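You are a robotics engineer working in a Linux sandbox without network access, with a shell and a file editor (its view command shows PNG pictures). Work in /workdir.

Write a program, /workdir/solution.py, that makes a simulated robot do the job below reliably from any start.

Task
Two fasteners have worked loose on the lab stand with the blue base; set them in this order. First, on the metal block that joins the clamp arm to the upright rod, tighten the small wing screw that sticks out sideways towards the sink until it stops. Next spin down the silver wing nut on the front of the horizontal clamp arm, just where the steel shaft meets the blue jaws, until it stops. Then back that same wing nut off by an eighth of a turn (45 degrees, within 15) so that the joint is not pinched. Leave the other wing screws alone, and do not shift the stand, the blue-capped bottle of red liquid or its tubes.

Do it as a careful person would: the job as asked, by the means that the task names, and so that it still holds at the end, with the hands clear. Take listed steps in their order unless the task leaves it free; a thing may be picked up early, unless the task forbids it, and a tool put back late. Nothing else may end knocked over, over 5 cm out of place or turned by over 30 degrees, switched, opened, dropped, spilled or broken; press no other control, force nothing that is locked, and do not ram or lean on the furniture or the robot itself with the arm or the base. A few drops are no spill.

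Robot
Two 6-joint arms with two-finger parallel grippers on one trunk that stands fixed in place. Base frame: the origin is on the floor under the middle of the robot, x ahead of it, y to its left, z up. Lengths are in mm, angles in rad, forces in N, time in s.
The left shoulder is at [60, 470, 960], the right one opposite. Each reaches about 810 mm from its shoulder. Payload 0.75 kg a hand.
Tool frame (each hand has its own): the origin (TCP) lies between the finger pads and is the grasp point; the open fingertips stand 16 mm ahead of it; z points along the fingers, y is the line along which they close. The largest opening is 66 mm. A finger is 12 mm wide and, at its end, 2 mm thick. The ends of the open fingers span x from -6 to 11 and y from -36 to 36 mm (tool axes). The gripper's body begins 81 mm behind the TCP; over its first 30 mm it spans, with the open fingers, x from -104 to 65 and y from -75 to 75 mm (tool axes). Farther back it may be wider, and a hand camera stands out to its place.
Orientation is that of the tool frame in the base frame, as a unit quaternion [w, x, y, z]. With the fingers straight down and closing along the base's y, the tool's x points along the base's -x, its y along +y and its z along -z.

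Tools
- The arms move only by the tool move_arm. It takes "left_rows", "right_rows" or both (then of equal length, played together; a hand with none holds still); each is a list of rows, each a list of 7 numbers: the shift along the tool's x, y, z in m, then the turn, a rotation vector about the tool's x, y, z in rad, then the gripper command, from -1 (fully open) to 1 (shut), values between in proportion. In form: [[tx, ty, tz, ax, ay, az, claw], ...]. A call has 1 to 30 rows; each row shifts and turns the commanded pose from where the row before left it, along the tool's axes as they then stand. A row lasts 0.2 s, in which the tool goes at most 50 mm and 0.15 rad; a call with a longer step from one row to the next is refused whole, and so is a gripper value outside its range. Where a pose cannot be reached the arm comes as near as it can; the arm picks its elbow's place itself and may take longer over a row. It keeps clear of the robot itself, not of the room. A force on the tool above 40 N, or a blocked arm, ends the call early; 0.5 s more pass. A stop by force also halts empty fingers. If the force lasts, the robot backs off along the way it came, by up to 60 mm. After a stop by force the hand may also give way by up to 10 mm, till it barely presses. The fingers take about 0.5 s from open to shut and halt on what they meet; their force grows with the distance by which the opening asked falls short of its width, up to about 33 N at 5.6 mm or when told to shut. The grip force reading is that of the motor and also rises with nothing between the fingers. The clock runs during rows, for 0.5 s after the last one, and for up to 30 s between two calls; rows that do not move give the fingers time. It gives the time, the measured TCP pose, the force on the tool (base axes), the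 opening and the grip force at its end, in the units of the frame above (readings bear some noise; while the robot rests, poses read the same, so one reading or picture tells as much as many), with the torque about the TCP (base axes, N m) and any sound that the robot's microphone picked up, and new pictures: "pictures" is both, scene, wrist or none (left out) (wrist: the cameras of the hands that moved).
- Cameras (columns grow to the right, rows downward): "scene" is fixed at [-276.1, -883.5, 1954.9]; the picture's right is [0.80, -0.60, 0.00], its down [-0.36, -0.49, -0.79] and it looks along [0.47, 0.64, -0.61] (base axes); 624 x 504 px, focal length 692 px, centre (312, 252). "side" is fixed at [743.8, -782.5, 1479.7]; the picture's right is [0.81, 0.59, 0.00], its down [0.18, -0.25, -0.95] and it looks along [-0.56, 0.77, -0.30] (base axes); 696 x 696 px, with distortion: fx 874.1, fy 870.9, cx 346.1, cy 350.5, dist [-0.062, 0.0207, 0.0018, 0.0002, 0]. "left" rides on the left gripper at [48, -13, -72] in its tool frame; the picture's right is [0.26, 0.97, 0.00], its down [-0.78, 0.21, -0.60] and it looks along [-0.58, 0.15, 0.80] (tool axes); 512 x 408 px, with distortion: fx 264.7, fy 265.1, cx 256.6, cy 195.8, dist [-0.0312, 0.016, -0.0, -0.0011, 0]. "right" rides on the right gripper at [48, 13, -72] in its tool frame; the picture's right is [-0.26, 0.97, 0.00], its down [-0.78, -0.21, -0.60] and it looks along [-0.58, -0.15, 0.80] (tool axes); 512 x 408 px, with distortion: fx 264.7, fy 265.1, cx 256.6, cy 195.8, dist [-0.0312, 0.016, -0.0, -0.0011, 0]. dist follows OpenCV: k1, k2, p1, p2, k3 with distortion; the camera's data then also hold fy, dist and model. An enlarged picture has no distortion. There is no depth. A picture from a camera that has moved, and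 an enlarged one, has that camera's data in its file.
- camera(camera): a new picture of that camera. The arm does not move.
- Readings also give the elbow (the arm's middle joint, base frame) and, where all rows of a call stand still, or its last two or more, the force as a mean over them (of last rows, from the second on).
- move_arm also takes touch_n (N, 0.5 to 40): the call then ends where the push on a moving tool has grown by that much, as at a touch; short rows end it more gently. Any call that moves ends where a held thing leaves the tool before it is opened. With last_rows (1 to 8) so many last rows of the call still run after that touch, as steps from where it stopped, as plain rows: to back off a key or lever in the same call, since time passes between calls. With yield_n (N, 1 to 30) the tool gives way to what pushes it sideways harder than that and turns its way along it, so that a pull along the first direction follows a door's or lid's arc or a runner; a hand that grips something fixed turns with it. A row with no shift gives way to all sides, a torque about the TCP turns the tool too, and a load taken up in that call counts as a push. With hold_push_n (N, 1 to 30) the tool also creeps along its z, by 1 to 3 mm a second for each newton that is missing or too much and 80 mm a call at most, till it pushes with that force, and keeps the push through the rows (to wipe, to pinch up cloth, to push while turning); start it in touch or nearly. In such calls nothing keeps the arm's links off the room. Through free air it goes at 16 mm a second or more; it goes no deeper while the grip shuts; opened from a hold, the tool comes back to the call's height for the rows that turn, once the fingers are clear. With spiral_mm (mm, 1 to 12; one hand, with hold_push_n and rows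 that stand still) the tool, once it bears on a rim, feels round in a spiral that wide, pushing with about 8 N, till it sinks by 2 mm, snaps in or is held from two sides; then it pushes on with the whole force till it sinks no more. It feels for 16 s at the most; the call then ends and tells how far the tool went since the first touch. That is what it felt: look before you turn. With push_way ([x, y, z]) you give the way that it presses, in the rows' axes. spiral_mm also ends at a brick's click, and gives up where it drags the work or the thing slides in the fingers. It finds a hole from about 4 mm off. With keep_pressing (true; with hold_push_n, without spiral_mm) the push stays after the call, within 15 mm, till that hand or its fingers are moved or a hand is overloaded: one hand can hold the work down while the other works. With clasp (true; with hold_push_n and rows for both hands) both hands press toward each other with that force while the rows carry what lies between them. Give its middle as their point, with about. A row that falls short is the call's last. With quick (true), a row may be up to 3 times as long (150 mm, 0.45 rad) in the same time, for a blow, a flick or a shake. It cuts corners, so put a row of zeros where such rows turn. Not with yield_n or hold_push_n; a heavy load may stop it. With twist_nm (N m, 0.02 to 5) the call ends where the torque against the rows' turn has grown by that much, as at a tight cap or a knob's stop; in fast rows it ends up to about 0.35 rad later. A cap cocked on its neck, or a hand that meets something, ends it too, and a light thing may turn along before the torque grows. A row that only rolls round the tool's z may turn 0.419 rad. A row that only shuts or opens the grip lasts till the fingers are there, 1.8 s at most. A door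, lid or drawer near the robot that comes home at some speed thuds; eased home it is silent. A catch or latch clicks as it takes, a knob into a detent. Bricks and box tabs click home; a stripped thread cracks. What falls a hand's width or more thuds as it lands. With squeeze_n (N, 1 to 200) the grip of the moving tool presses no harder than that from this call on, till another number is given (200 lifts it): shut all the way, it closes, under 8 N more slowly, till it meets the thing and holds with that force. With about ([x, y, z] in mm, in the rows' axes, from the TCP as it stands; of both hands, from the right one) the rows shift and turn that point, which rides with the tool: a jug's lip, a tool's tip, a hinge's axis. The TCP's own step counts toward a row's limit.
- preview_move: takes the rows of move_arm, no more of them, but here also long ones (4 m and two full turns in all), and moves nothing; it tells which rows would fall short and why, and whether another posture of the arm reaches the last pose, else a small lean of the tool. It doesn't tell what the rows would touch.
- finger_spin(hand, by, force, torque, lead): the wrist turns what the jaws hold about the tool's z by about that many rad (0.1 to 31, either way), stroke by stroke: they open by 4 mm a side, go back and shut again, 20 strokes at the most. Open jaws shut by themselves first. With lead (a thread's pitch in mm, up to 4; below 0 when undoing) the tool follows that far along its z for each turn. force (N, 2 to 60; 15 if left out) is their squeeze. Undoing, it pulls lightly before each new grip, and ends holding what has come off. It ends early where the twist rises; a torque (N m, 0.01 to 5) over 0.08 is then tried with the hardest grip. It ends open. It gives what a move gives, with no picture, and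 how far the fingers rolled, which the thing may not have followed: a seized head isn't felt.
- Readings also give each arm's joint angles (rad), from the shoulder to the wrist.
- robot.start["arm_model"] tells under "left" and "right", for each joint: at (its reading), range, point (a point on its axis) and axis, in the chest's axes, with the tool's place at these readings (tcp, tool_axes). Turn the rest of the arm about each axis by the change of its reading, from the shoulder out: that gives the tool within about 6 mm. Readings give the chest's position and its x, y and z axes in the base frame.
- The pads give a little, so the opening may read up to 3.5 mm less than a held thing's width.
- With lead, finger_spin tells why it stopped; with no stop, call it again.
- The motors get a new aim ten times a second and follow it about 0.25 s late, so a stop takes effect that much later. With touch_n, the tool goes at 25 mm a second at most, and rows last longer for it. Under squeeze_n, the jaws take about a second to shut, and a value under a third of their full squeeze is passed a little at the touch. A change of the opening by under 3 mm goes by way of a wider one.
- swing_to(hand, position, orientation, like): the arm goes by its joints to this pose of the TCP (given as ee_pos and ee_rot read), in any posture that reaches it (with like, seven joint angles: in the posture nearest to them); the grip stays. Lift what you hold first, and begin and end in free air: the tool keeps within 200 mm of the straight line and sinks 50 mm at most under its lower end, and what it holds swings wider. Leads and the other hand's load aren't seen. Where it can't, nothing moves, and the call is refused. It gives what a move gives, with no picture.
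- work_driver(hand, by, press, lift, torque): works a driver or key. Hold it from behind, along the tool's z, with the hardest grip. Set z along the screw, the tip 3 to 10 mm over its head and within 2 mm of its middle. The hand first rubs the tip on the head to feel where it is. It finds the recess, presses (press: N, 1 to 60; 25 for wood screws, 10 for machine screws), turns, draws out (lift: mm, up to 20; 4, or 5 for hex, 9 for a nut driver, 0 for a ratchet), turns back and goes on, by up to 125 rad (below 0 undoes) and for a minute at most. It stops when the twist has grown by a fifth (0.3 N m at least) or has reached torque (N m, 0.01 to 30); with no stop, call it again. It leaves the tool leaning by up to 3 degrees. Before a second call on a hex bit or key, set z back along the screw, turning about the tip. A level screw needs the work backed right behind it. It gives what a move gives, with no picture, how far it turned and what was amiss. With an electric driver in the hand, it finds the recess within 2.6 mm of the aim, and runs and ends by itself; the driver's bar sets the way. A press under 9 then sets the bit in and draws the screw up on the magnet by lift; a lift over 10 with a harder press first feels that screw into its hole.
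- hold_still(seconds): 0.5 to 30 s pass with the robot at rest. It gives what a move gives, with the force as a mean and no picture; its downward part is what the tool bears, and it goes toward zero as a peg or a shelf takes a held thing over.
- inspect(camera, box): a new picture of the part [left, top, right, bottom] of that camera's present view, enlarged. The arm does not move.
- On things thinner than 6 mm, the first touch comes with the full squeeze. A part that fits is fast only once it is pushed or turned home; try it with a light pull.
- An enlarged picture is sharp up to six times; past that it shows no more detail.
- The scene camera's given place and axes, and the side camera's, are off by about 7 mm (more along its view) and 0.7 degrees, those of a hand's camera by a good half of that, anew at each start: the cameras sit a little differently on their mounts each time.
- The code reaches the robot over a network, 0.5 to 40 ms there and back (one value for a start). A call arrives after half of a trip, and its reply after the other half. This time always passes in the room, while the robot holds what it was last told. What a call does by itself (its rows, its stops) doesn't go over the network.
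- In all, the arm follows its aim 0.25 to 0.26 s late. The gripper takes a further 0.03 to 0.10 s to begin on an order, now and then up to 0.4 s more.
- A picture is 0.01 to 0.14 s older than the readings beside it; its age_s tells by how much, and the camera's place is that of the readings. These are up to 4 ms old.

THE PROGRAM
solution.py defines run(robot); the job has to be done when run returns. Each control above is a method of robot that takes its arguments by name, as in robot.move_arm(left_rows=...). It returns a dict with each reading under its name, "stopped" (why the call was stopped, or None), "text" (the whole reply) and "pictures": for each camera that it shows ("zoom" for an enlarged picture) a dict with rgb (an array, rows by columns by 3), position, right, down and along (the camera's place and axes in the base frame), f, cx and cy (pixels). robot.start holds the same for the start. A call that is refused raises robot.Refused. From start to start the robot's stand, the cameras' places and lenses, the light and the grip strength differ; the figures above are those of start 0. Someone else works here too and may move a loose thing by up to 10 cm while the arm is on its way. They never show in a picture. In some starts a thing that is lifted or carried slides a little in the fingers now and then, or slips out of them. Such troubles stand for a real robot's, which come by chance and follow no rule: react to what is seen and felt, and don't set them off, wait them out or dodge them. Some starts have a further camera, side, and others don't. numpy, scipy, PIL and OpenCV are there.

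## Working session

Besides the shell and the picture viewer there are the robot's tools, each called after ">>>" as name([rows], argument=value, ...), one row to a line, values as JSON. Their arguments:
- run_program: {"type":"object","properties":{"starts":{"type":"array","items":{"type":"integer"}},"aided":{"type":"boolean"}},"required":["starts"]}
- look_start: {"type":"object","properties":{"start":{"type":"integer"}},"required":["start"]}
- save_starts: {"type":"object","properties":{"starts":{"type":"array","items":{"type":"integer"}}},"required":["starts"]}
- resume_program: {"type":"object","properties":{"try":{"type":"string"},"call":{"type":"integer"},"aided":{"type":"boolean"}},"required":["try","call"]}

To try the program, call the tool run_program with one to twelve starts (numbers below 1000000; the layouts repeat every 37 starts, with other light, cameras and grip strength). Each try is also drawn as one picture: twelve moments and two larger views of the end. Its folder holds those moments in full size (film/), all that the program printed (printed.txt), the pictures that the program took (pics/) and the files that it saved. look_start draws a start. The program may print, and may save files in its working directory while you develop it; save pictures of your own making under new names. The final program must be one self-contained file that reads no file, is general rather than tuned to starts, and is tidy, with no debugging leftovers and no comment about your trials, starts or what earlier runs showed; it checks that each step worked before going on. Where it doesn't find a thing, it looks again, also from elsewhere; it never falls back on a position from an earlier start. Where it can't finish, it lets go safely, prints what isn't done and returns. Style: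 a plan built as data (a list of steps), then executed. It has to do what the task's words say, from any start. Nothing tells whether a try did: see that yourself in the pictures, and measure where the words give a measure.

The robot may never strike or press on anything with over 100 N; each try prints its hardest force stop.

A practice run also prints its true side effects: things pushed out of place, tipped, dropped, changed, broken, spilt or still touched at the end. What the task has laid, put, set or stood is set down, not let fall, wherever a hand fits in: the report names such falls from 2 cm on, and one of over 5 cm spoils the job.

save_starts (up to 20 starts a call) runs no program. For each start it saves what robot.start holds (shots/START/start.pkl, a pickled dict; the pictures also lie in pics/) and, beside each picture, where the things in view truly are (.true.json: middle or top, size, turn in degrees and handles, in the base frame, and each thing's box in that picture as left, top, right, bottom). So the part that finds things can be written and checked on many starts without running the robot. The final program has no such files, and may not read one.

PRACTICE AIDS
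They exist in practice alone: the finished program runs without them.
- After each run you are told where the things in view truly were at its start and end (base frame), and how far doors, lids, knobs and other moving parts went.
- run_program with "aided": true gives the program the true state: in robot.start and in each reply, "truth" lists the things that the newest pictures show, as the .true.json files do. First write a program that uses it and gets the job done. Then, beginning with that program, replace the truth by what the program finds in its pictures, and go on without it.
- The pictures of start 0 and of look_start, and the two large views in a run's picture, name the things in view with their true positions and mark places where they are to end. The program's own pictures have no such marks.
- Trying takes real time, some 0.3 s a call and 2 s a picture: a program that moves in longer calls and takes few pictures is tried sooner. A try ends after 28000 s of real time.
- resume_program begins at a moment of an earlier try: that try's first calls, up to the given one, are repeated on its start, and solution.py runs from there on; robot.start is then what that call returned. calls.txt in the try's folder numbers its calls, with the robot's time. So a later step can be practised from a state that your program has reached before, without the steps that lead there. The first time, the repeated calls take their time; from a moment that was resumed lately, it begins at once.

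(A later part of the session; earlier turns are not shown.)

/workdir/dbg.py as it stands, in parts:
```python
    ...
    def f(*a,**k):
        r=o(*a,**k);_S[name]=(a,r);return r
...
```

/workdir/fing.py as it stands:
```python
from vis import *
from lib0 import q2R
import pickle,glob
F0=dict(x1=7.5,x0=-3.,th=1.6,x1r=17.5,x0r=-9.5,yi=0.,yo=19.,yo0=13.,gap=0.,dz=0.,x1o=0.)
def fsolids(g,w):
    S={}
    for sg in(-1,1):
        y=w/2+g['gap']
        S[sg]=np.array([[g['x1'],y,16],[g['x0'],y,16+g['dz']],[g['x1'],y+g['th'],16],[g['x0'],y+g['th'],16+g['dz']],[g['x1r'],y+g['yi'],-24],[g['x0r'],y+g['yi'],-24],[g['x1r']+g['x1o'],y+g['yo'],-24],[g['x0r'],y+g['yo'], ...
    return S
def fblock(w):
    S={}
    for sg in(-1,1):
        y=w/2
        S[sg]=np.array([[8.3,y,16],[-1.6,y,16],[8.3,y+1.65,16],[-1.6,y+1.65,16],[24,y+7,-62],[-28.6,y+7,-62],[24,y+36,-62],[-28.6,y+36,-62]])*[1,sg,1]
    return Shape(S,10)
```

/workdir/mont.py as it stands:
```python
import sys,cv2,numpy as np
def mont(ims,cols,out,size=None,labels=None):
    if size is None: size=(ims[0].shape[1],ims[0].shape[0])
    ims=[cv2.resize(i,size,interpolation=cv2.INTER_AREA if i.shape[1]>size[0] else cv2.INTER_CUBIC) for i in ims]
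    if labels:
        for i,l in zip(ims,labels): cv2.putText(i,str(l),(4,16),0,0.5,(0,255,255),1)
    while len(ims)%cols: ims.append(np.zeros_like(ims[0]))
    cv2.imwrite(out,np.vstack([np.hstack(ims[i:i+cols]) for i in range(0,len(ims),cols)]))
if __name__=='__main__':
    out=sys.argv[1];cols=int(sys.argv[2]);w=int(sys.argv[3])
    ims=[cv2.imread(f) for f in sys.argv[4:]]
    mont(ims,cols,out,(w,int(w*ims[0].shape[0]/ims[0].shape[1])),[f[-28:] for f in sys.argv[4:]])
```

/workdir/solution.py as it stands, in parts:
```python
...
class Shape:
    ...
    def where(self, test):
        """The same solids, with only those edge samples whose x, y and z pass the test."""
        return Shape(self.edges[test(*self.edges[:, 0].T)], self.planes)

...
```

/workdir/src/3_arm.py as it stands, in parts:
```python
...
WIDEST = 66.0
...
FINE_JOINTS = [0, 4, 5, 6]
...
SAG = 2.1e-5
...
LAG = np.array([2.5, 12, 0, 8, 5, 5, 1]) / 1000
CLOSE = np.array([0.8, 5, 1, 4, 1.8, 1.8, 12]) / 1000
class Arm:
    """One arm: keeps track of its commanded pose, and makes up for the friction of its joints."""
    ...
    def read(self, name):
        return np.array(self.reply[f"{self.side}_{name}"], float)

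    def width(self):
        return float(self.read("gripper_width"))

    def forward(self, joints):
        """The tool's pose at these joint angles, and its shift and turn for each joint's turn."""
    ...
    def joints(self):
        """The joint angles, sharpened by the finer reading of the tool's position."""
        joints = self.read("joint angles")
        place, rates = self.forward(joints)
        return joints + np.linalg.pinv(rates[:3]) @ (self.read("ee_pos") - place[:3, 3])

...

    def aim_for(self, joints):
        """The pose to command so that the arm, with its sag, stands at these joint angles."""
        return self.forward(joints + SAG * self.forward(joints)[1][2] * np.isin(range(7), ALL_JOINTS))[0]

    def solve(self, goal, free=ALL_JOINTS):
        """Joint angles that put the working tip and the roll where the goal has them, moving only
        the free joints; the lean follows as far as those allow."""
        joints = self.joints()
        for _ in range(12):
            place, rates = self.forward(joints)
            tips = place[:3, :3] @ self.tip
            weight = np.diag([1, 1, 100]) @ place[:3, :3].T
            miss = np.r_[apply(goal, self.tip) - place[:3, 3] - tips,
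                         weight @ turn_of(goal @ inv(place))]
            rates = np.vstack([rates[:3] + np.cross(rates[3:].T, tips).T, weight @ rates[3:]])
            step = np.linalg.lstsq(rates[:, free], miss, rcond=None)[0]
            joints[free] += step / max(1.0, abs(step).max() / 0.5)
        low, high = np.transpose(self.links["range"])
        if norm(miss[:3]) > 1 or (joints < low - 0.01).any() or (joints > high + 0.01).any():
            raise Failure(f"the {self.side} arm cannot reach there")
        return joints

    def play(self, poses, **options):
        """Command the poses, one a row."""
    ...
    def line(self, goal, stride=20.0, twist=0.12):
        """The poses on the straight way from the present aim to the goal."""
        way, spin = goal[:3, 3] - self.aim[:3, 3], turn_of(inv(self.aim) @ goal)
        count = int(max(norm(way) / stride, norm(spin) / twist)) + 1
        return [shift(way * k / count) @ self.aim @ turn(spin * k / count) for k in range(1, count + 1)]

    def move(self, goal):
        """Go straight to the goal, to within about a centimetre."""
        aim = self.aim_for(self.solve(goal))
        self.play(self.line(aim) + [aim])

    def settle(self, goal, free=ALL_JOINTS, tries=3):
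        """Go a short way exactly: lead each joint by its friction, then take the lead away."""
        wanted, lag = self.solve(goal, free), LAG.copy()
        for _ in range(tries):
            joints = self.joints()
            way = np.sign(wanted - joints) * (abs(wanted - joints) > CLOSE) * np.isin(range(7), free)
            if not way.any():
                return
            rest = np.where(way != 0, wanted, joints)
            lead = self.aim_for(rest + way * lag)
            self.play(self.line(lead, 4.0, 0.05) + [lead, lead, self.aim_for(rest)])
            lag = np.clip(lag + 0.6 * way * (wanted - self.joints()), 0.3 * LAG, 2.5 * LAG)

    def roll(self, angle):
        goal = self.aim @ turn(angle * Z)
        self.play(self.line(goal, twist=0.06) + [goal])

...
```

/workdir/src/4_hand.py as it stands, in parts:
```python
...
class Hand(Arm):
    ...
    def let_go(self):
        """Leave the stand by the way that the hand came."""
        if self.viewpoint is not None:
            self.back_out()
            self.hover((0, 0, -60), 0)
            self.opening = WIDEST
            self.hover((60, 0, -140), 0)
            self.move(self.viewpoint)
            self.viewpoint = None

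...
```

```bash
cd /workdir && python3 - <<'E'
p='src/3_arm.py';s=open(p).read()
old=s[s.index("    def settle(self"):s.index("    def roll(self")]
new='''    def nudge(self, wanted, free):
        """Lead the free joints towards the wanted angles by their friction, then take the lead
        away. Gives which joints were led up, and which down."""
        way = (wanted - self.joints()) * np.isin(range(7), free)
        led = np.array([way > CLOSE, way < -CLOSE])
        if led.any():
            kept, target = self.solve(self.aim), wanted - self.sag(wanted)
            lead, rest = (self.forward(np.where(led.any(0), target + extra, kept))[0]
                          for extra in ((self.leads * led).sum(0), self.leads.mean(0)))
            self.play(self.line(lead, 4.0, 0.05) + [lead, lead, rest])
        return led

    def settle(self, goal, free):
        """Go a short way through free air exactly, and learn the friction from what is missed."""
        wanted = self.solve(goal, free)
        for _ in range(3):
            led = self.nudge(wanted, free)
            self.leads = np.clip(self.leads + 0.5 * led * (wanted - self.joints()), -3 * LAG, 3 * LAG)

    def ease(self, goal):
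        """Aim the working tip at a goal near by just once, whatever it meets on the way."""
        self.nudge(self.solve(goal, FINE_JOINTS), FINE_JOINTS)

'''
s=s.replace(old,new)
old=s[s.index("    def aim_for(self"):s.index("    def solve(self")]
s=s.replace(old,'''    def sag(self, joints):
        return -SAG * self.forward(joints)[1][2]

''')
s=s.replace("        aim = self.aim_for(self.solve(goal))\n","        wanted = self.solve(goal)\n        aim = self.forward(wanted - self.sag(wanted))[0]\n")
s=s.replace("        self.opening = WIDEST\n        self.tip","        self.opening = WIDEST\n        self.leads = np.array([LAG, -LAG])\n        self.tip")
open(p,'w').write(s)
import re
for p in('src/4_hand.py','src/5_task.py'):
    s=open(p).read();s=re.sub(r'\.settle\((.*), FINE_JOINTS, 1\)',r'.ease(\1)',s);open(p,'w').write(s)
E
cat >> dbg.py <<'E'
_J=[]
def _play(h,poses,_o=Arm.play,**k):
    import sys
    def sol(p):
        try: return h.solve(p)
        except Failure: return np.full(7,np.nan)
    q0,a0=h.joints(),sol(h.aim);f=sys._getframe(1)
    try: _o(h,poses,**k)
    finally:
        _J.append(dict(side=h.side,n=len(_D),by=f.f_code.co_name,by2=f.f_back.f_code.co_name,wanted=f.f_locals.get('wanted'),q0=q0,a0=a0,lead=sol(poses[-2]),a1=sol(poses[-1]),q1=h.joints(),sag=h.sag(h.joints()),w=h.width()))
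        pickle.dump(_J,open('joints.pkl','wb'))
Arm.play=_play
E
cat src/[1-5]*.py dbg.py > solution.py; grep -n "ease\b" solution.py | head
```

```text
1:"""Tighten the boss head's wing screw, spin down the clamp arm's wing nut, then ease the nut.
111:        crease = facing[0] & facing[1] & ((first * second).sum(1) < 0.85)
112:        keep = (rim | crease) & (point[:, 2] > 15)
497:    def ease(self, goal):
677:            self.ease(self.at((*point[:2], -12), roll))
763:        hand.ease(hand.at(*beside(wing + ahead, way, -PRESSES[stalls])))
769:    hand.ease(hand.at(*beside(wing, way, 2.5)))
```

>>> run_program(starts=[1,3,4,6,7], aided=true)

```text
start 1: the program ran to its end; ended at 193 s after 178 calls; force stops 0; side effects: none; picture: runs/014_start1/film.png
truly, at the start (base frame, mm): boss head wing screw middle [499.0, -9.0, 1075.0], turned to 50.0 degrees (shut 0.0, open 180.0); clamp shaft wing nut middle [474.0, 110.0, 1076.0], turned to 100.0 degrees (shut 0.0, open 180.0); tube clamp lever middle [474.0, 364.0, 1010.0], turned to -0.0 degrees (shut 0.0, open 70.0); pump direction switch middle [513.0, 355.0, 1039.0], turned to 0.0 degrees (shut -25.0, open 25.0); green crocodile clip middle [532.0, 297.0, 1131.0], turned -89.0 degrees; pump inlet tube middle [465.0, 377.0, 933.0]; pump track shoe middle [484.0, 305.0, 995.0], slid to -0.0 (shut 0.0, open 6.0); tube connector middle [446.0, 371.0, 907.0], turned -53.0 degrees; flow cell middle [495.0, 253.0, 1086.0], turned -89.0 degrees; pump rotor middle [487.0, 306.0, 962.0], turned to -0.0 degrees (shut 0.0, open 360.0); yellow crocodile clip middle [488.0, 220.0, 1140.0], turned -89.0 degrees; sponge middle [500.0, -600.0, 916.0]; feed tube middle [419.0, 231.0, 947.0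]; green test lead middle [633.0, 486.0, 1064.0]; peristaltic pump middle [564.0, 330.0, 982.0], turned -73.0 degrees; clamp jaw middle [506.0, 183.0, 1077.0], turned to 0.0 degrees (shut 0.0, open 8.0)
truly, at the end (base frame, mm): boss head wing screw middle [500.0, -9.0, 1075.0], turned to -0.0 degrees (shut 0.0, open 180.0); clamp shaft wing nut middle [474.0, 109.0, 1076.0], turned to 43.5 degrees (shut 0.0, open 180.0); green crocodile clip middle [532.0, 297.0, 1131.0], turned -89.0 degrees; pump track shoe middle [484.0, 305.0, 995.0], slid to -0.0 (shut 0.0, open 6.0); flow cell middle [496.0, 253.0, 1086.0], turned -89.0 degrees; pump rotor middle [487.0, 306.0, 962.0], turned to 0.0 degrees (shut 0.0, open 360.0); yellow crocodile clip middle [488.0, 220.0, 1140.0], turned -89.0 degrees; feed tube middle [419.0, 231.0, 947.0]; sponge middle [500.0, -600.0, 916.0]; green test lead middle [633.0, 486.0, 1064.0]; tube connector middle [452.0, 172.0, 1069.0], turned 161.0 degrees; peristaltic pump middle [564.0, 330.0, 982.0], turned -73.0 degrees; clamp jaw middle [506.0, 183.0, 1077.0], turned to 0.0 degrees (shut 0.0, open 8.0); tube connector middle [485.0, 234.0, 948.0], turned 72.0 degrees; return line middle [541.0, 199.0, 1154.0]; suction tube middle [481.0, 134.0, 1128.0]
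truly, parts that move: boss head wing screw turns from 0 (shut) to 180 (open) degrees: 50 at the start, -0 to 50.4 on the way, -0 at the end; clamp shaft wing nut turns from 0 (shut) to 180 (open) degrees: 100 at the start, -0 to 100 on the way, 43.5 at the end; tube clamp lever turns from 0 (shut) to 70 (open) degrees: -0 at the start, -0 to -0 on the way, -0 at the end; pump direction switch turns from -25 (shut) to 25 (open) degrees: 0 at the start, 0 to 0 on the way, 0 at the end; pump track shoe slides from 0 (shut) to 6 (open) mm: -0 at the start, -0 to -0 on the way, -0 at the end; pump rotor turns from 0 (shut) to 360 (open) degrees: -0 at the start, -0 to -0 on the way, 0 at the end; clamp jaw turns from 0 (shut) to 8 (open) degrees: 0 at the start, 0 to 0 on the way, 0 at the end; stand clamp slides from 0 (shut) to 250 (open) mm: -56.5 at the start, -56.5 to -56.5 on the way, -56.5 at the end
Done: find the wing screw on the boss head.
Done: tighten the wing screw until it stops.
Done: take the right hand clear.
Done: find the wing nut on the clamp arm.
Done: spin the wing nut down until it stops.
The wing nut is 48 degrees off its stop.
Done: back the wing nut off by an eighth of a turn.
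Done: take the left hand clear.

start 3: the program ran to its end; ended at 196 s after 180 calls; force stops 0; side effects: none; picture: runs/014_start3/film.png
truly, at the start (base frame, mm): boss head wing screw middle [449.0, -59.0, 1075.0], turned to 50.0 degrees (shut 0.0, open 180.0); clamp shaft wing nut middle [424.0, 60.0, 1076.0], turned to 100.0 degrees (shut 0.0, open 180.0); green crocodile clip middle [482.0, 247.0, 1131.0], turned -89.0 degrees; pump inlet tube middle [415.0, 327.0, 933.0]; green test lead middle [583.0, 436.0, 1064.0]; pump track shoe middle [434.0, 255.0, 995.0], slid to -0.0 (shut 0.0, open 6.0); tube connector middle [396.0, 321.0, 907.0], turned -53.0 degrees; flow cell middle [445.0, 203.0, 1086.0], turned -89.0 degrees; pump rotor middle [437.0, 256.0, 962.0], turned to -0.0 degrees (shut 0.0, open 360.0); pump speed knob middle [489.0, 233.0, 1041.0], turned to 124.1 degrees (shut 0.0, open 270.0); used beaker middle [550.0, -420.0, 947.0], turned -90.0 degrees; sponge middle [450.0, -650.0, 916.0]; yellow crocodile clip middle [438.0, 170.0, 1140.0], turned -89.0 degrees; peristaltic pump middle [514.0, 280.0, 982.0], turned -73.0 degrees; red bottle cap middle [565.0, -260.0, 1040.0], turned -175.0 degrees; feed tube middle [369.0, 181.0, 947.0]
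truly, at the end (base frame, mm): boss head wing screw middle [449.0, -59.0, 1075.0], turned to -0.0 degrees (shut 0.0, open 180.0); clamp shaft wing nut middle [424.0, 59.0, 1076.0], turned to 43.8 degrees (shut 0.0, open 180.0); green crocodile clip middle [482.0, 247.0, 1131.0], turned -89.0 degrees; green test lead middle [583.0, 436.0, 1064.0]; pump track shoe middle [434.0, 255.0, 995.0], slid to -0.0 (shut 0.0, open 6.0); flow cell middle [446.0, 203.0, 1086.0], turned -89.0 degrees; pump speed knob middle [489.0, 233.0, 1041.0], turned to 124.1 degrees (shut 0.0, open 270.0); used beaker middle [550.0, -420.0, 947.0], turned -90.0 degrees; sponge middle [450.0, -650.0, 916.0]; peristaltic pump middle [514.0, 280.0, 982.0], turned -73.0 degrees; yellow crocodile clip middle [438.0, 170.0, 1140.0], turned -89.0 degrees; red bottle cap middle [565.0, -260.0, 1040.0], turned -175.0 degrees; feed tube middle [369.0, 181.0, 947.0]; tube connector middle [402.0, 122.0, 1069.0], turned 161.0 degrees; return line middle [490.0, 148.0, 1154.0]; tube connector middle [435.0, 184.0, 948.0], turned 72.0 degrees
truly, parts that move: boss head wing screw turns from 0 (shut) to 180 (open) degrees: 50 at the start, -0 to 50 on the way, -0 at the end; clamp shaft wing nut turns from 0 (shut) to 180 (open) degrees: 100 at the start, -0 to 100 on the way, 43.8 at the end; pump track shoe slides from 0 (shut) to 6 (open) mm: -0 at the start, -0 to -0 on the way, -0 at the end; pump rotor turns from 0 (shut) to 360 (open) degrees: -0 at the start, -0 to -0 on the way, 0 at the end; pump speed knob turns from 0 (shut) to 270 (open) degrees: 124.1 at the start, 124.1 to 124.1 on the way, 124.1 at the end; stand clamp slides from 0 (shut) to 250 (open) mm: -56.5 at the start, -56.5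 to -56.5 on the way, -56.5 at the end; clamp wing screw turns from 0 (shut) to 360 (open) degrees: 0.2 at the start, 0.2 to 0.2 on the way, 0.2 at the end; clamp jaw turns from 0 (shut) to 8 (open) degrees: 0 at the start, 0 to 0 on the way, 0 at the end
Done: find the wing screw on the boss head.
Done: tighten the wing screw until it stops.
Done: take the right hand clear.
Done: find the wing nut on the clamp arm.
Done: spin the wing nut down until it stops.
The wing nut is 49 degrees off its stop.
Done: back the wing nut off by an eighth of a turn.
Done: take the left hand clear.

start 4: the program ran to its end; ended at 193 s after 179 calls; force stops 0; side effects: none; picture: runs/014_start4/film.png
truly, at the start (base frame, mm): boss head wing screw middle [499.0, -9.0, 1075.0], turned to 50.0 degrees (shut 0.0, open 180.0); clamp shaft wing nut middle [474.0, 110.0, 1076.0], turned to 100.0 degrees (shut 0.0, open 180.0); green crocodile clip middle [532.0, 297.0, 1131.0], turned -89.0 degrees; pump inlet tube middle [465.0, 377.0, 933.0]; pump track shoe middle [484.0, 305.0, 995.0], slid to -0.0 (shut 0.0, open 6.0); flow cell middle [495.0, 253.0, 1086.0], turned -89.0 degrees; pump rotor middle [487.0, 306.0, 962.0], turned to -0.0 degrees (shut 0.0, open 360.0); yellow crocodile clip middle [488.0, 220.0, 1140.0], turned -89.0 degrees; pump speed knob middle [539.0, 283.0, 1041.0], turned to 124.1 degrees (shut 0.0, open 270.0); sponge middle [500.0, -600.0, 916.0]; feed tube middle [419.0, 231.0, 947.0]; green test lead middle [633.0, 486.0, 1064.0]; peristaltic pump middle [564.0, 330.0, 982.0], turned -73.0 degrees; return line middle [540.0, 199.0, 1154.0]; clamp jaw middle [506.0, 183.0, 1077.0], turned to 0.0 degrees (shut 0.0, open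 8.0); used beaker middle [600.0, -370.0, 947.0], turned -90.0 degrees
truly, at the end (base frame, mm): boss head wing screw middle [499.0, -9.0, 1075.0], turned to -0.0 degrees (shut 0.0, open 180.0); clamp shaft wing nut middle [474.0, 109.0, 1076.0], turned to 41.7 degrees (shut 0.0, open 180.0); green crocodile clip middle [532.0, 297.0, 1131.0], turned -89.0 degrees; pump track shoe middle [484.0, 305.0, 995.0], slid to -0.0 (shut 0.0, open 6.0); flow cell middle [496.0, 253.0, 1086.0], turned -89.0 degrees; pump rotor middle [487.0, 306.0, 962.0], turned to 0.0 degrees (shut 0.0, open 360.0); yellow crocodile clip middle [488.0, 220.0, 1140.0], turned -89.0 degrees; pump speed knob middle [539.0, 283.0, 1041.0], turned to 124.1 degrees (shut 0.0, open 270.0); feed tube middle [419.0, 231.0, 947.0]; sponge middle [500.0, -600.0, 916.0]; green test lead middle [633.0, 486.0, 1064.0]; tube connector middle [452.0, 172.0, 1069.0], turned 161.0 degrees; peristaltic pump middle [564.0, 330.0, 982.0], turned -73.0 degrees; clamp jaw middle [506.0, 183.0, 1077.0], turned to 0.0 degrees (shut 0.0, open 8.0); return line middle [540.0, 198.0, 1154.0]; suction tube middle [481.0, 134.0, 1128.0]
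truly, parts that move: boss head wing screw turns from 0 (shut) to 180 (open) degrees: 50 at the start, -0 to 50.4 on the way, -0 at the end; clamp shaft wing nut turns from 0 (shut) to 180 (open) degrees: 100 at the start, -0 to 100 on the way, 41.7 at the end; pump track shoe slides from 0 (shut) to 6 (open) mm: -0 at the start, -0 to -0 on the way, -0 at the end; pump rotor turns from 0 (shut) to 360 (open) degrees: -0 at the start, -0 to -0 on the way, 0 at the end; pump speed knob turns from 0 (shut) to 270 (open) degrees: 124.1 at the start, 124.1 to 124.1 on the way, 124.1 at the end; clamp jaw turns from 0 (shut) to 8 (open) degrees: 0 at the start, 0 to 0 on the way, 0 at the end; stand clamp slides from 0 (shut) to 250 (open) mm: -56.5 at the start, -56.5 to -56.5 on the way, -56.5 at the end; clamp wing screw turns from 0 (shut) to 360 (open) degrees: 0.2 at the start, 0.2 to 0.2 on the way, 0.2 at the end
Done: find the wing screw on the boss head.
Done: tighten the wing screw until it stops.
Done: take the right hand clear.
Done: find the wing nut on the clamp arm.
Done: spin the wing nut down until it stops.
The wing nut is 45 degrees off its stop.
Done: back the wing nut off by an eighth of a turn.
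Done: take the left hand clear.

start 6: the program ran to its end; ended at 191 s after 178 calls; force stops 0; side effects: none; picture: runs/014_start6/film.png
truly, at the start (base frame, mm): boss head wing screw middle [449.0, -59.0, 1075.0], turned to 50.0 degrees (shut 0.0, open 180.0); clamp shaft wing nut middle [424.0, 60.0, 1076.0], turned to 100.0 degrees (shut 0.0, open 180.0); green crocodile clip middle [482.0, 247.0, 1131.0], turned -89.0 degrees; pump inlet tube middle [415.0, 327.0, 933.0]; pump track shoe middle [434.0, 255.0, 995.0], slid to -0.0 (shut 0.0, open 6.0); green test lead middle [583.0, 436.0, 1064.0]; tube connector middle [396.0, 321.0, 907.0], turned -53.0 degrees; flow cell middle [445.0, 203.0, 1086.0], turned -89.0 degrees; pump rotor middle [437.0, 256.0, 962.0], turned to -0.0 degrees (shut 0.0, open 360.0); pump speed knob middle [489.0, 233.0, 1041.0], turned to 124.1 degrees (shut 0.0, open 270.0); yellow crocodile clip middle [438.0, 170.0, 1140.0], turned -89.0 degrees; used beaker middle [550.0, -420.0, 947.0], turned -90.0 degrees; sponge middle [450.0, -650.0, 916.0]; peristaltic pump middle [514.0, 280.0, 982.0], turned -73.0 degrees; red bottle cap middle [565.0, -260.0, 1040.0], turned -175.0 degrees; feed tube middle [369.0, 181.0, 947.0]
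truly, at the end (base frame, mm): boss head wing screw middle [450.0, -59.0, 1075.0], turned to -0.0 degrees (shut 0.0, open 180.0); clamp shaft wing nut middle [424.0, 59.0, 1076.0], turned to 41.1 degrees (shut 0.0, open 180.0); green crocodile clip middle [482.0, 247.0, 1131.0], turned -89.0 degrees; green test lead middle [583.0, 436.0, 1064.0]; flow cell middle [446.0, 203.0, 1086.0], turned -89.0 degrees; pump speed knob middle [489.0, 233.0, 1041.0], turned to 124.1 degrees (shut 0.0, open 270.0); yellow crocodile clip middle [438.0, 170.0, 1140.0], turned -89.0 degrees; used beaker middle [550.0, -420.0, 947.0], turned -90.0 degrees; peristaltic pump middle [514.0, 280.0, 982.0], turned -73.0 degrees; sponge middle [450.0, -650.0, 916.0]; red bottle cap middle [565.0, -260.0, 1040.0], turned -175.0 degrees; feed tube middle [369.0, 181.0, 947.0]; tube connector middle [402.0, 122.0, 1069.0], turned 161.0 degrees; return line middle [490.0, 148.0, 1154.0]; clamp jaw middle [456.0, 133.0, 1077.0], turned to 0.0 degrees (shut 0.0, open 8.0); funnel middle [600.0, -560.0, 939.0], turned -90.0 degrees
truly, parts that move: boss head wing screw turns from 0 (shut) to 180 (open) degrees: 50 at the start, -0 to 50 on the way, -0 at the end; clamp shaft wing nut turns from 0 (shut) to 180 (open) degrees: 100 at the start, -0 to 100 on the way, 41.1 at the end; pump track shoe slides from 0 (shut) to 6 (open) mm: -0 at the start, -0 to -0 on the way, -0 at the end; pump rotor turns from 0 (shut) to 360 (open) degrees: -0 at the start, -0 to -0 on the way, 0 at the end; pump speed knob turns from 0 (shut) to 270 (open) degrees: 124.1 at the start, 124.1 to 124.1 on the way, 124.1 at the end; stand clamp slides from 0 (shut) to 250 (open) mm: -56.5 at the start, -56.5 to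 -56.5 on the way, -56.5 at the end; clamp wing screw turns from 0 (shut) to 360 (open) degrees: 0.2 at the start, 0.2 to 0.2 on the way, 0.2 at the end; clamp jaw turns from 0 (shut) to 8 (open) degrees: 0 at the start, 0 to 0 on the way, 0 at the end
Done: find the wing screw on the boss head.
Done: tighten the wing screw until it stops.
Done: take the right hand clear.
Done: find the wing nut on the clamp arm.
Done: spin the wing nut down until it stops.
The wing nut is 45 degrees off its stop.
Done: back the wing nut off by an eighth of a turn.
Done: take the left hand clear.

start 7: the program ran to its end; ended at 149 s after 96 calls; force stops 0; side effects: none; picture: runs/014_start7/film.png
truly, at the start (base frame, mm): boss head wing screw middle [499.0, -9.0, 1075.0], turned to 50.0 degrees (shut 0.0, open 180.0); clamp shaft wing nut middle [474.0, 110.0, 1076.0], turned to 100.0 degrees (shut 0.0, open 180.0); tube clamp lever middle [474.0, 364.0, 1010.0], turned to -0.0 degrees (shut 0.0, open 70.0); pump direction switch middle [513.0, 355.0, 1039.0], turned to 0.0 degrees (shut -25.0, open 25.0); green crocodile clip middle [532.0, 297.0, 1131.0], turned -89.0 degrees; pump inlet tube middle [465.0, 377.0, 933.0]; pump track shoe middle [484.0, 305.0, 995.0], slid to -0.0 (shut 0.0, open 6.0); tube connector middle [446.0, 371.0, 907.0], turned -53.0 degrees; flow cell middle [495.0, 253.0, 1086.0], turned -89.0 degrees; yellow crocodile clip middle [488.0, 220.0, 1140.0], turned -89.0 degrees; pump rotor middle [487.0, 306.0, 962.0], turned to -0.0 degrees (shut 0.0, open 360.0); pump speed knob middle [539.0, 283.0, 1041.0], turned to 124.1 degrees (shut 0.0, open 270.0); sponge middle [500.0, -600.0, 916.0]; feed tube middle [419.0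, 231.0, 947.0]; green test lead middle [633.0, 486.0, 1064.0]; peristaltic pump middle [564.0, 330.0, 982.0], turned -73.0 degrees
truly, at the end (base frame, mm): boss head wing screw middle [499.0, -9.0, 1075.0], turned to 50.0 degrees (shut 0.0, open 180.0); clamp shaft wing nut middle [474.0, 110.0, 1076.0], turned to 100.0 degrees (shut 0.0, open 180.0); tube clamp lever middle [474.0, 364.0, 1010.0], turned to -0.0 degrees (shut 0.0, open 70.0); pump direction switch middle [513.0, 355.0, 1039.0], turned to 0.0 degrees (shut -25.0, open 25.0); green crocodile clip middle [532.0, 297.0, 1131.0], turned -89.0 degrees; pump inlet tube middle [465.0, 377.0, 933.0]; pump track shoe middle [484.0, 305.0, 995.0], slid to -0.0 (shut 0.0, open 6.0); tube connector middle [446.0, 371.0, 907.0], turned -53.0 degrees; flow cell middle [495.0, 253.0, 1086.0], turned -89.0 degrees; yellow crocodile clip middle [488.0, 220.0, 1140.0], turned -89.0 degrees; pump rotor middle [487.0, 306.0, 962.0], turned to -0.0 degrees (shut 0.0, open 360.0); pump speed knob middle [539.0, 283.0, 1041.0], turned to 124.1 degrees (shut 0.0, open 270.0); feed tube middle [419.0, 231.0, 947.0]; green test lead middle [633.0, 486.0, 1064.0]; peristaltic pump middle [564.0, 330.0, 982.0], turned -73.0 degrees; cell feed line middle [487.0, 228.0, 976.0]
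truly, parts that move: boss head wing screw turns from 0 (shut) to 180 (open) degrees: 50 at the start, 50 to 50 on the way, 50 at the end; clamp shaft wing nut turns from 0 (shut) to 180 (open) degrees: 100 at the start, 100 to 100 on the way, 100 at the end; tube clamp lever turns from 0 (shut) to 70 (open) degrees: -0 at the start, -0 to -0 on the way, -0 at the end; pump direction switch turns from -25 (shut) to 25 (open) degrees: 0 at the start, 0 to 0 on the way, 0 at the end; pump track shoe slides from 0 (shut) to 6 (open) mm: -0 at the start, -0 to -0 on the way, -0 at the end; pump rotor turns from 0 (shut) to 360 (open) degrees: -0 at the start, -0 to -0 on the way, -0 at the end; pump speed knob turns from 0 (shut) to 270 (open) degrees: 124.1 at the start, 124.1 to 124.1 on the way, 124.1 at the end; stand clamp slides from 0 (shut) to 250 (open) mm: -56.5 at the start, -56.5 to -56.5 on the way, -56.5 at the end
Done: find the wing screw on the boss head.
Could not tighten the wing screw until it stops: the stand went out of sight.
Could not tighten the wing screw until it stops: the stand went out of sight.
Could not tighten the wing screw until it stops: the stand went out of sight.
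Could not tighten the wing screw until it stops: the stand went out of sight.
Not done: tighten the wing screw until it stops; take the right hand clear; find the wing nut on the clamp arm; spin the wing nut down until it stops; back the wing nut off by an eighth of a turn; take the left hand clear.
```

```bash
cd /workdir && cat runs/014_start7/log.txt | sed -e 's/F \[[^]]*\]//; s/  */ /g' | head -14; python3 mont.py v/m.png 1 1024 runs/014_start7/look01.jpg runs/014_start7/look03.jpg runs/014_start7/look04.jpg; cat ba.py | head -60
```

```text
cal 0.79 [ 50. 10.3 -71.6]
survey 0.49 [ 513.8 21.3 1085.1]
mid 0.47 [ 20.2 -4.6 -118. ]
01 t=18 q=0.44 goal [ 0. 0. -45.] tip [ 5.5 0.6 -46.9] roll -0 lean [-0.6 0.3] wing -50.9 (0.53) err -0.9 w 65.6 seat [ 514.1 -22.2 1081.1]
02 t=24 q=0.41 goal [ 0. 0. -30.] tip [ 2.7 0.7 -31.5] roll 129 lean [-0.5 0.1] wing -50.4 (0.49) err -0.4 w 19.8 seat [ 513.9 -22.3 1080. ]
03 t=30 q=0.32 goal [ 0. 0. -10.] tip [-2.8 0.6 -9.7] roll 129 lean [-0.2 0. ] wing -50.4 (0.00) err -0.4 w 19.8 seat [ 513.9 -22.3 1080. ]
survey 0.47 [ 514.9 25.4 1087.6]
mid 0.48 [ 22.9 -1.8 -114.2]
04 t=49 q=0.44 goal [ 0. 0. -45.] tip [ 3.6 -0.1 -46.5] roll -0 lean [-0.8 0.1] wing -50.9 (0.55) err -0.9 w 65.6 seat [ 514.1 -22. 1080.9]
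05 t=55 q=0.41 goal [ 0. 0. -30.] tip [ 2. 0.4 -30.4] roll 129 lean [-0.6 -0.1] wing -49.8 (0.48) err 0.2 w 19.7 seat [ 513.8 -22.2 1080.1]
06 t=61 q=0.39 goal [ 0. 0. -10.] tip [ -4.4 1. -10.2] roll 130 lean [0. 0.5] wing -50.1 (0.56) err -0.1 w 19.7 seat [ 513.7 -22.1 1079.4]
07 t=66 q=0.32 goal [ 0. 0. -2.5] tip [ 2.5 -0.1 -2.9] roll 129 lean [1.4 1.1] wing -50.1 (0.00) err -0.1 w 19.7 seat [ 513.7 -22.1 1079.4]
survey 0.50 [ 512.3 25.1 1075.1]
mid 0.49 [ 10.7 -6.9 -112.3]
from vis import *
def ba_step(g,keys,groups,make,sig,psd,select=None,shapes=None):
    """groups: dict(T=cam<-model, T0, prior(6 sd), obs=[(pic,arg,blockers)])"""
    K=len(keys);H=np.diag([1/psd(k)**2 for k in keys]);b=np.zeros(K);back=[];cache={};qs=[]
    for G in groups:
        T=G['T'];As=[];Bs=[];ds=[];Ws=[];q=[]
        for pic,arg,blk in G['obs']:
            if arg not in cache:
                sh=Shape(make(g,arg));dV=np.stack([(np.vstack(list(make({**g,k:g[k]+1e-4},arg).values()))-sh.V)/1e-4 for k in keys],-1);cache[arg]=sh,dV
            sh,dV=cache[arg];i,u,n,wt=sh.seen(pic,T,blockers=blk)
            if select: k=select(sh,i,wt,G);i,u,n,wt=i[k],u[k],n[k],wt[k]
            if len(i)<5: continue
            Q=apply(T,sh.P[i]);d,w,hit=match(pic,u,n,sig);q.append((hit*wt).sum()/wt.sum())
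            nf=n*pic.f;Gm=np.column_stack([nf,-(nf*Q[:,:2]).sum(1)/Q[:,2]])/Q[:,2:]
            As.append(np.hstack([Gm,np.cross(Q,Gm)]));dP=dV[sh.a[i]]*(1-sh.t[i,:,None])+dV[sh.b[i]]*sh.t[i,:,None]
            Bs.append(np.einsum('ni,nik->nk',Gm@T[:3,:3],dP));ds.append(d);Ws.append(w*wt/(4*sig**2))
        A,B,d,W=np.vstack(As),np.vstack(Bs),np.concatenate(ds),np.concatenate(Ws);G['q']=np.mean(q)
        D=T@inv(G['T0']);off=np.r_[D[:3,3],Rot.from_matrix(D[:3,:3]).as_rotvec()];pr=1/np.array(G['prior'])**2
        Haa=inv((A.T*W)@A+np.diag(pr));Hab=(A.T*W)@B;ba=(A.T*W)@d-pr*off
        H+=(B.T*W)@B-Hab.T@Haa@Hab;b+=(B.T*W)@d-Hab.T@Haa@ba;back.append((Haa,Hab,ba))
    x=np.linalg.solve(H,b)
    for G,(Haa,Hab,ba) in zip(groups,back):
        y=Haa@(ba-Hab@x);G['T']=pose(turn(y[3:]),y[:3])@G['T']
    return {**g,**{k:g[k]+v for k,v in zip(keys,x)}}
```

View /workdir/v/m.png

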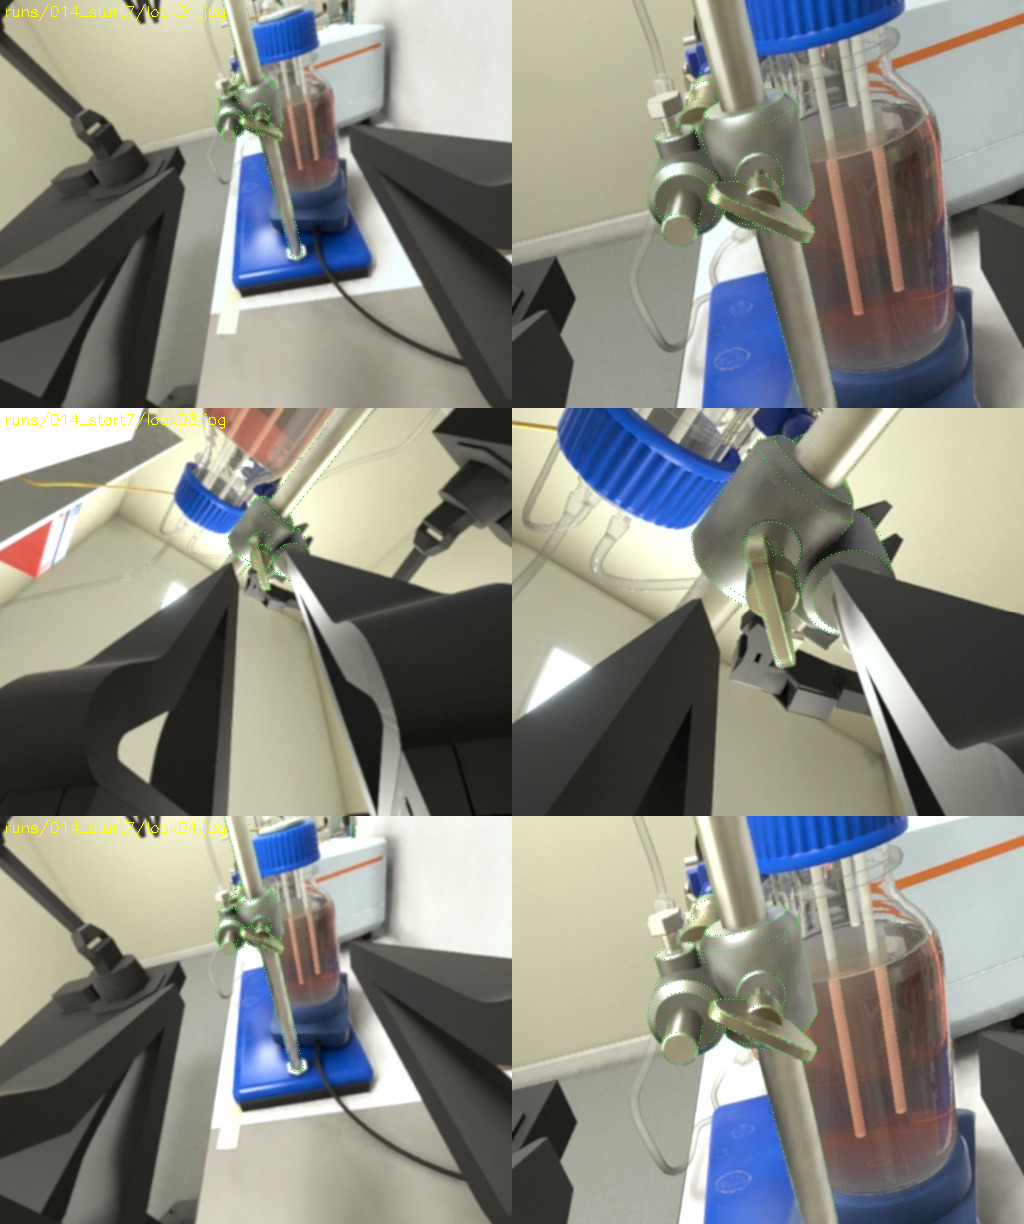

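```bash
cd /workdir && cat geo.py; sed -n 1,200p vis.py | grep -n "^def \|^class \|    def " ; python3 -c "
import pickle;g,_=pickle.load(open('ba3.pkl','rb'));print({k:round(float(v),2) for k,v in g.items()})"; cat runs/014_start7/pics/014_zoom.json 2>/dev/null | tr -d ' \n' | cut -c1-400; ls runs/014_start7/pics | grep png | head -14 | tr '\n' ' '; grep -n "def fblock" -A6 fing.py
```

```text
from vis import *
import pickle,glob
G0=dict(rod_r=6,vb_r=13,vb_r2=10.5,vb_z0=-16,vb_z1=16,vb_ch=3,
 hb_x=-20,hb_z=0,hb_y0=-14,hb_y1=14,hb_r=10,hb_r2=8,hb_ch=2.5,
 ax=-20,az=0,adx=.055,adz=.02,sh_y0=-30,sh_r=4,c1_y0=40,c1_y1=50,c1_r=8.3,sl_r=6.4,c2_y0=75,c2_y1=83,c2_y2=86,c2_r=7.3,c2_r2=5,bt_y0=94,bt_y1=96,bt_y2=114,bt_r=6.7,bt_r0=4.8,
 ni_r=5.5,ni_y=-14,sc_r=2.4,hub_r=4.3,hub_y0=-25.5,hub_y1=-32,
 pa_t=1.4,pa_y0=-26,pa_w0=5,pa_y1=-36,pa_w1=13.5,pa_y2=-39,pa_w2=13.7,pa_y3=-41.5,pa_w3=11.5,pa_a=40,
 nx=-21.5,ny=86.4,nz=1,n_a=10,n_w=4.7,n_l=13.3,n_sl=.36,n_t=1.6,n_c=3,st_r=2.6,st_h=5,
 b_x=71.5,b_y0=-20,b_y1=250,b_z=-154,b_c=8,
 hx_y=0,hx_r=5.5,hx_z=13.5,n_dy=0,n_dz=0,n_tw=0,n_w0=4.4,pa_y4=-39,pa_w4=12)
def solids(g,sa=None,na=None):
    globals().update(g);S={}
    Z=[0,0,1];Y=[0,1,0];A=[adx,1,adz];o=[ax,0,az]
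    S['rod']=lathe([0,0,0],Z,[(-148,rod_r),(326,rod_r)])
    S['vb']=lathe([0,0,0],Z,[(vb_z0,vb_r2),(vb_z0+vb_ch,vb_r),(vb_z1-vb_ch,vb_r),(vb_z1,vb_r2)])
    S['hb']=lathe([hb_x,0,hb_z],Y,[(hb_y0,hb_r2),(hb_y0+hb_ch,hb_r),(hb_y1-hb_ch,hb_r),(hb_y1,hb_r2)])
    S['hx']=lathe([hb_x,hx_y,0],Z,[(0,hx_r),(hx_z,hx_r)])
    S['shaft']=lathe(o,A,[(sh_y0,sh_r),(45,sh_r)])
    S['neck']=lathe(o,A,[(80,sh_r),(100,sh_r)])
    S['c1']=lathe(o,A,[(c1_y0,c1_r),(c1_y1,c1_r)])
    S['sl']=lathe(o,A,[(45,sl_r),(80,sl_r)])
    S['c2']=lathe(o,A,[(c2_y0,c2_r),(c2_y1,c2_r),(c2_y2,c2_r2)])
    S['bt']=lathe(o,A,[(bt_y0,bt_r0),(bt_y1,bt_r),(bt_y2,bt_r)])
    S['ni']=lathe([0,0,0],Y,[(ni_y,ni_r),(-5,ni_r)])
    S['sc']=lathe([0,0,0],Y,[(-28,sc_r),(-10,sc_r)])
    S['hub']=lathe([0,0,0],Y,[(hub_y1,hub_r),(hub_y0,hub_r)])
    P=np.array([[sx*w,y,t] for sx in(-1,1) for t in(-pa_t,pa_t) for w,y in[(pa_w0,pa_y0),(pa_w1,pa_y1),(pa_w2,pa_y2),(pa_w4,pa_y4),(pa_w3,pa_y3)]])
    S['pa']=P@turn([0,np.radians(pa_a if sa is None else sa),0]).T
    Rt=turn([0,n_dz,n_dy]);Rn=Rt@turn([np.radians(n_a if na is None else na),0,0])
    for sg in(-1,1):
        P=np.array([[-(l*n_sl)+t+n_tw*sg*sz*w,sg*l,sz*w] for sz in(-1,1) for t in(0,n_t) for l,w in[(0,n_w0),(n_l-n_c,n_w),(n_l-.29*n_c,n_w-.29*n_c),(n_l,n_w-n_c)]])
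        S['wing%d'%sg]=P@Rn.T+[nx,ny,nz]
    S['stud']=lathe([nx,ny,nz],Rt@[-1,0,0],[(-2,st_r),(st_h,st_r)],16)
    S['base']=np.array([[sx*(b_x-cx),y+sy*cy,z] for sx in(-1,1) for y,sy in[(b_y0,1),(b_y1,-1)] for cx,cy in[(0,b_c),(b_c,0)] for z in(b_z-12,b_z)])
    return S
def stand(S):
    R=turn([0,0,np.radians(1.15)]);return pose(R,np.array(S)+[-.3,35,0])
def views():
    V=[]
    for f in sorted(glob.glob('runs/005_*/pics.pkl')):
        for p in pickle.load(open(f,'rb')):
            if p['tag'][0]=='f' or p['tag']=='sidefinger' or p['tag']=='nearz23': continue
            V.append(dict(name=f.split('/')[1][9:]+p['hand'][0]+p['tag'],cam=p['cam'],S=p['S'],hand=p['hand'],tag=p['tag']))
    for k,e in enumerate(pickle.load(open('runs/004_start2/log.pkl','rb'))):
        if e[0]=='zoom': V.append(dict(name='2%s%d'%(e[1][0],k),cam=e[-1]['pictures']['zoom'],S=np.array([449,-11,1075.]),hand=e[1],tag='z4'))
    return V
5:def pose(R=np.eye(3), p=(0,0,0)):
7:def turn(w): return Rot.from_rotvec(w).as_matrix()
8:def apply(T,P): return np.asarray(P,float)@T[:3,:3].T+T[:3,3]
10:def unit(v):
12:def frame(z,x):
14:def lathe(origin,axis,profile,n=24):
18:class Shape:
19:    def __init__(s,solids,spacing=1.0):
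32:    def hides(s,eye,P,grow=-.08):
39:    def seen(s,pic,T,gap=3.,blockers=()):
50:class Picture:
51:    def __init__(s,c):
60:    def project(s,Q): return Q[...,:2]/Q[...,2:]*s.f+s.c
61:    def holds(s,u,m=0): return ((u>m)&(u<s.size-1-m)).all(-1)
62:    def crossings(s,u,n,reach):
71:def match(pic,u,n,sig):
75:def refine(shape,pic,T,sigs=(5,4,3,2.2,1.6,1.2,1,1,1),focus=None,rot_sd=.03,blockers=(),only=None):
91:def search(shape,pic,T,focus,span,depth,rolls=(0,),top=6,blur=2.,blockers=()):
107:def draw(shape,pic,T,im=None,sc=1,col=(0,255,0),blockers=()):
{'rod_r': 5.91, 'vb_r': 12.92, 'vb_r2': 10.42, 'vb_z0': -15.22, 'vb_z1': 14.78, 'vb_ch': 2.81, 'hb_x': -19.6, 'hb_z': -1.63, 'hb_y0': -14.49, 'hb_y1': 14.11, 'hb_r': 10.11, 'hb_r2': 7.92, 'hb_ch': 2.19, 'ax': -19.19, 'az': -1.45, 'adx': 0.04, 'adz': 0.02, 'sh_y0': -29.95, 'sh_r': 4.15, 'c1_y0': 40.78, 'c1_y1': 49.95, 'c1_r': 8.53, 'sl_r': 6.41, 'c2_y0': 76.05, 'c2_y1': 85.24, 'c2_y2': 87.12, 'c2_r': 7.51, 'c2_r2': 6.2, 'bt_y0': 94.86, 'bt_y1': 97.21, 'bt_y2': 114.0, 'bt_r': 6.53, 'bt_r0': 5.3, 'ni_r': 6.06, 'ni_y': -13.19, 'sc_r': 2.3, 'hub_r': 4.68, 'hub_y0': -25.44, 'hub_y1': -32.72, 'pa_t': 1.34, 'pa_y0': -26.35, 'pa_w0': 5.95, 'pa_y1': -33.7, 'pa_w1': 11.73, 'pa_y2': -35.69, 'pa_w2': 12.55, 'pa_y3': -40.01, 'pa_w3': 10.44, 'pa_a': 40.01, 'nx': -20.24, 'ny': 86.6, 'nz': 0.26, 'n_a': 16.04, 'n_w': 4.25, 'n_l': 13.76, 'n_sl': 0.37, 'n_t': 0.42, 'n_c': 3.6, 'st_r': 2.69, 'st_h': 5.8, 'b_x': 69.96, 'b_y0': -18.71, 'b_y1': 252.46, 'b_z': -160.9, 'b_c': 8.85, 'hx_y': -0.09, 'hx_r': 5.52, 'hx_z': 12.06, 'n_dy': 0.0, 'n_dz': 0.0, 'n_tw': 0.27, 'n_w0': 4.5, 'pa_y4': -37.63, 'pa_w4': 12.41}
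000_left.png 000_right.png 000_scene.png 000_side.png 002_right.png 004_zoom.png 006_zoom.png 010_right.png 013_right.png 015_right.png 016_zoom.png 019_right.png 020_zoom.png 025_right.png 11:def fblock(w):
12-    S={}
13-    for sg in(-1,1):
14-        y=w/2
15-        S[sg]=np.array([[8.3,y,16],[-1.6,y,16],[8.3,y+1.65,16],[-1.6,y+1.65,16],[24,y+7,-62],[-28.6,y+7,-62],[24,y+36,-62],[-28.6,y+36,-62]])*[1,sg,1]
16-    return Shape(S,10)
```

```bash
cd /workdir && python3 - <<'E'
import cv2,numpy as np
ims=[]
for f in ['013_start5/look01','013_start5/look02','013_start5/look04','013_start5/look07']:
    im=cv2.imread('runs/'+f+'.jpg')[:,512:];im=im[10:310,100:400];ims.append(cv2.resize(im,(600,600),interpolation=cv2.INTER_CUBIC))
cv2.imwrite('v/m.png',np.vstack([np.hstack(ims[:2]),np.hstack(ims[2:])]))
E
```

```text
(no output)
```

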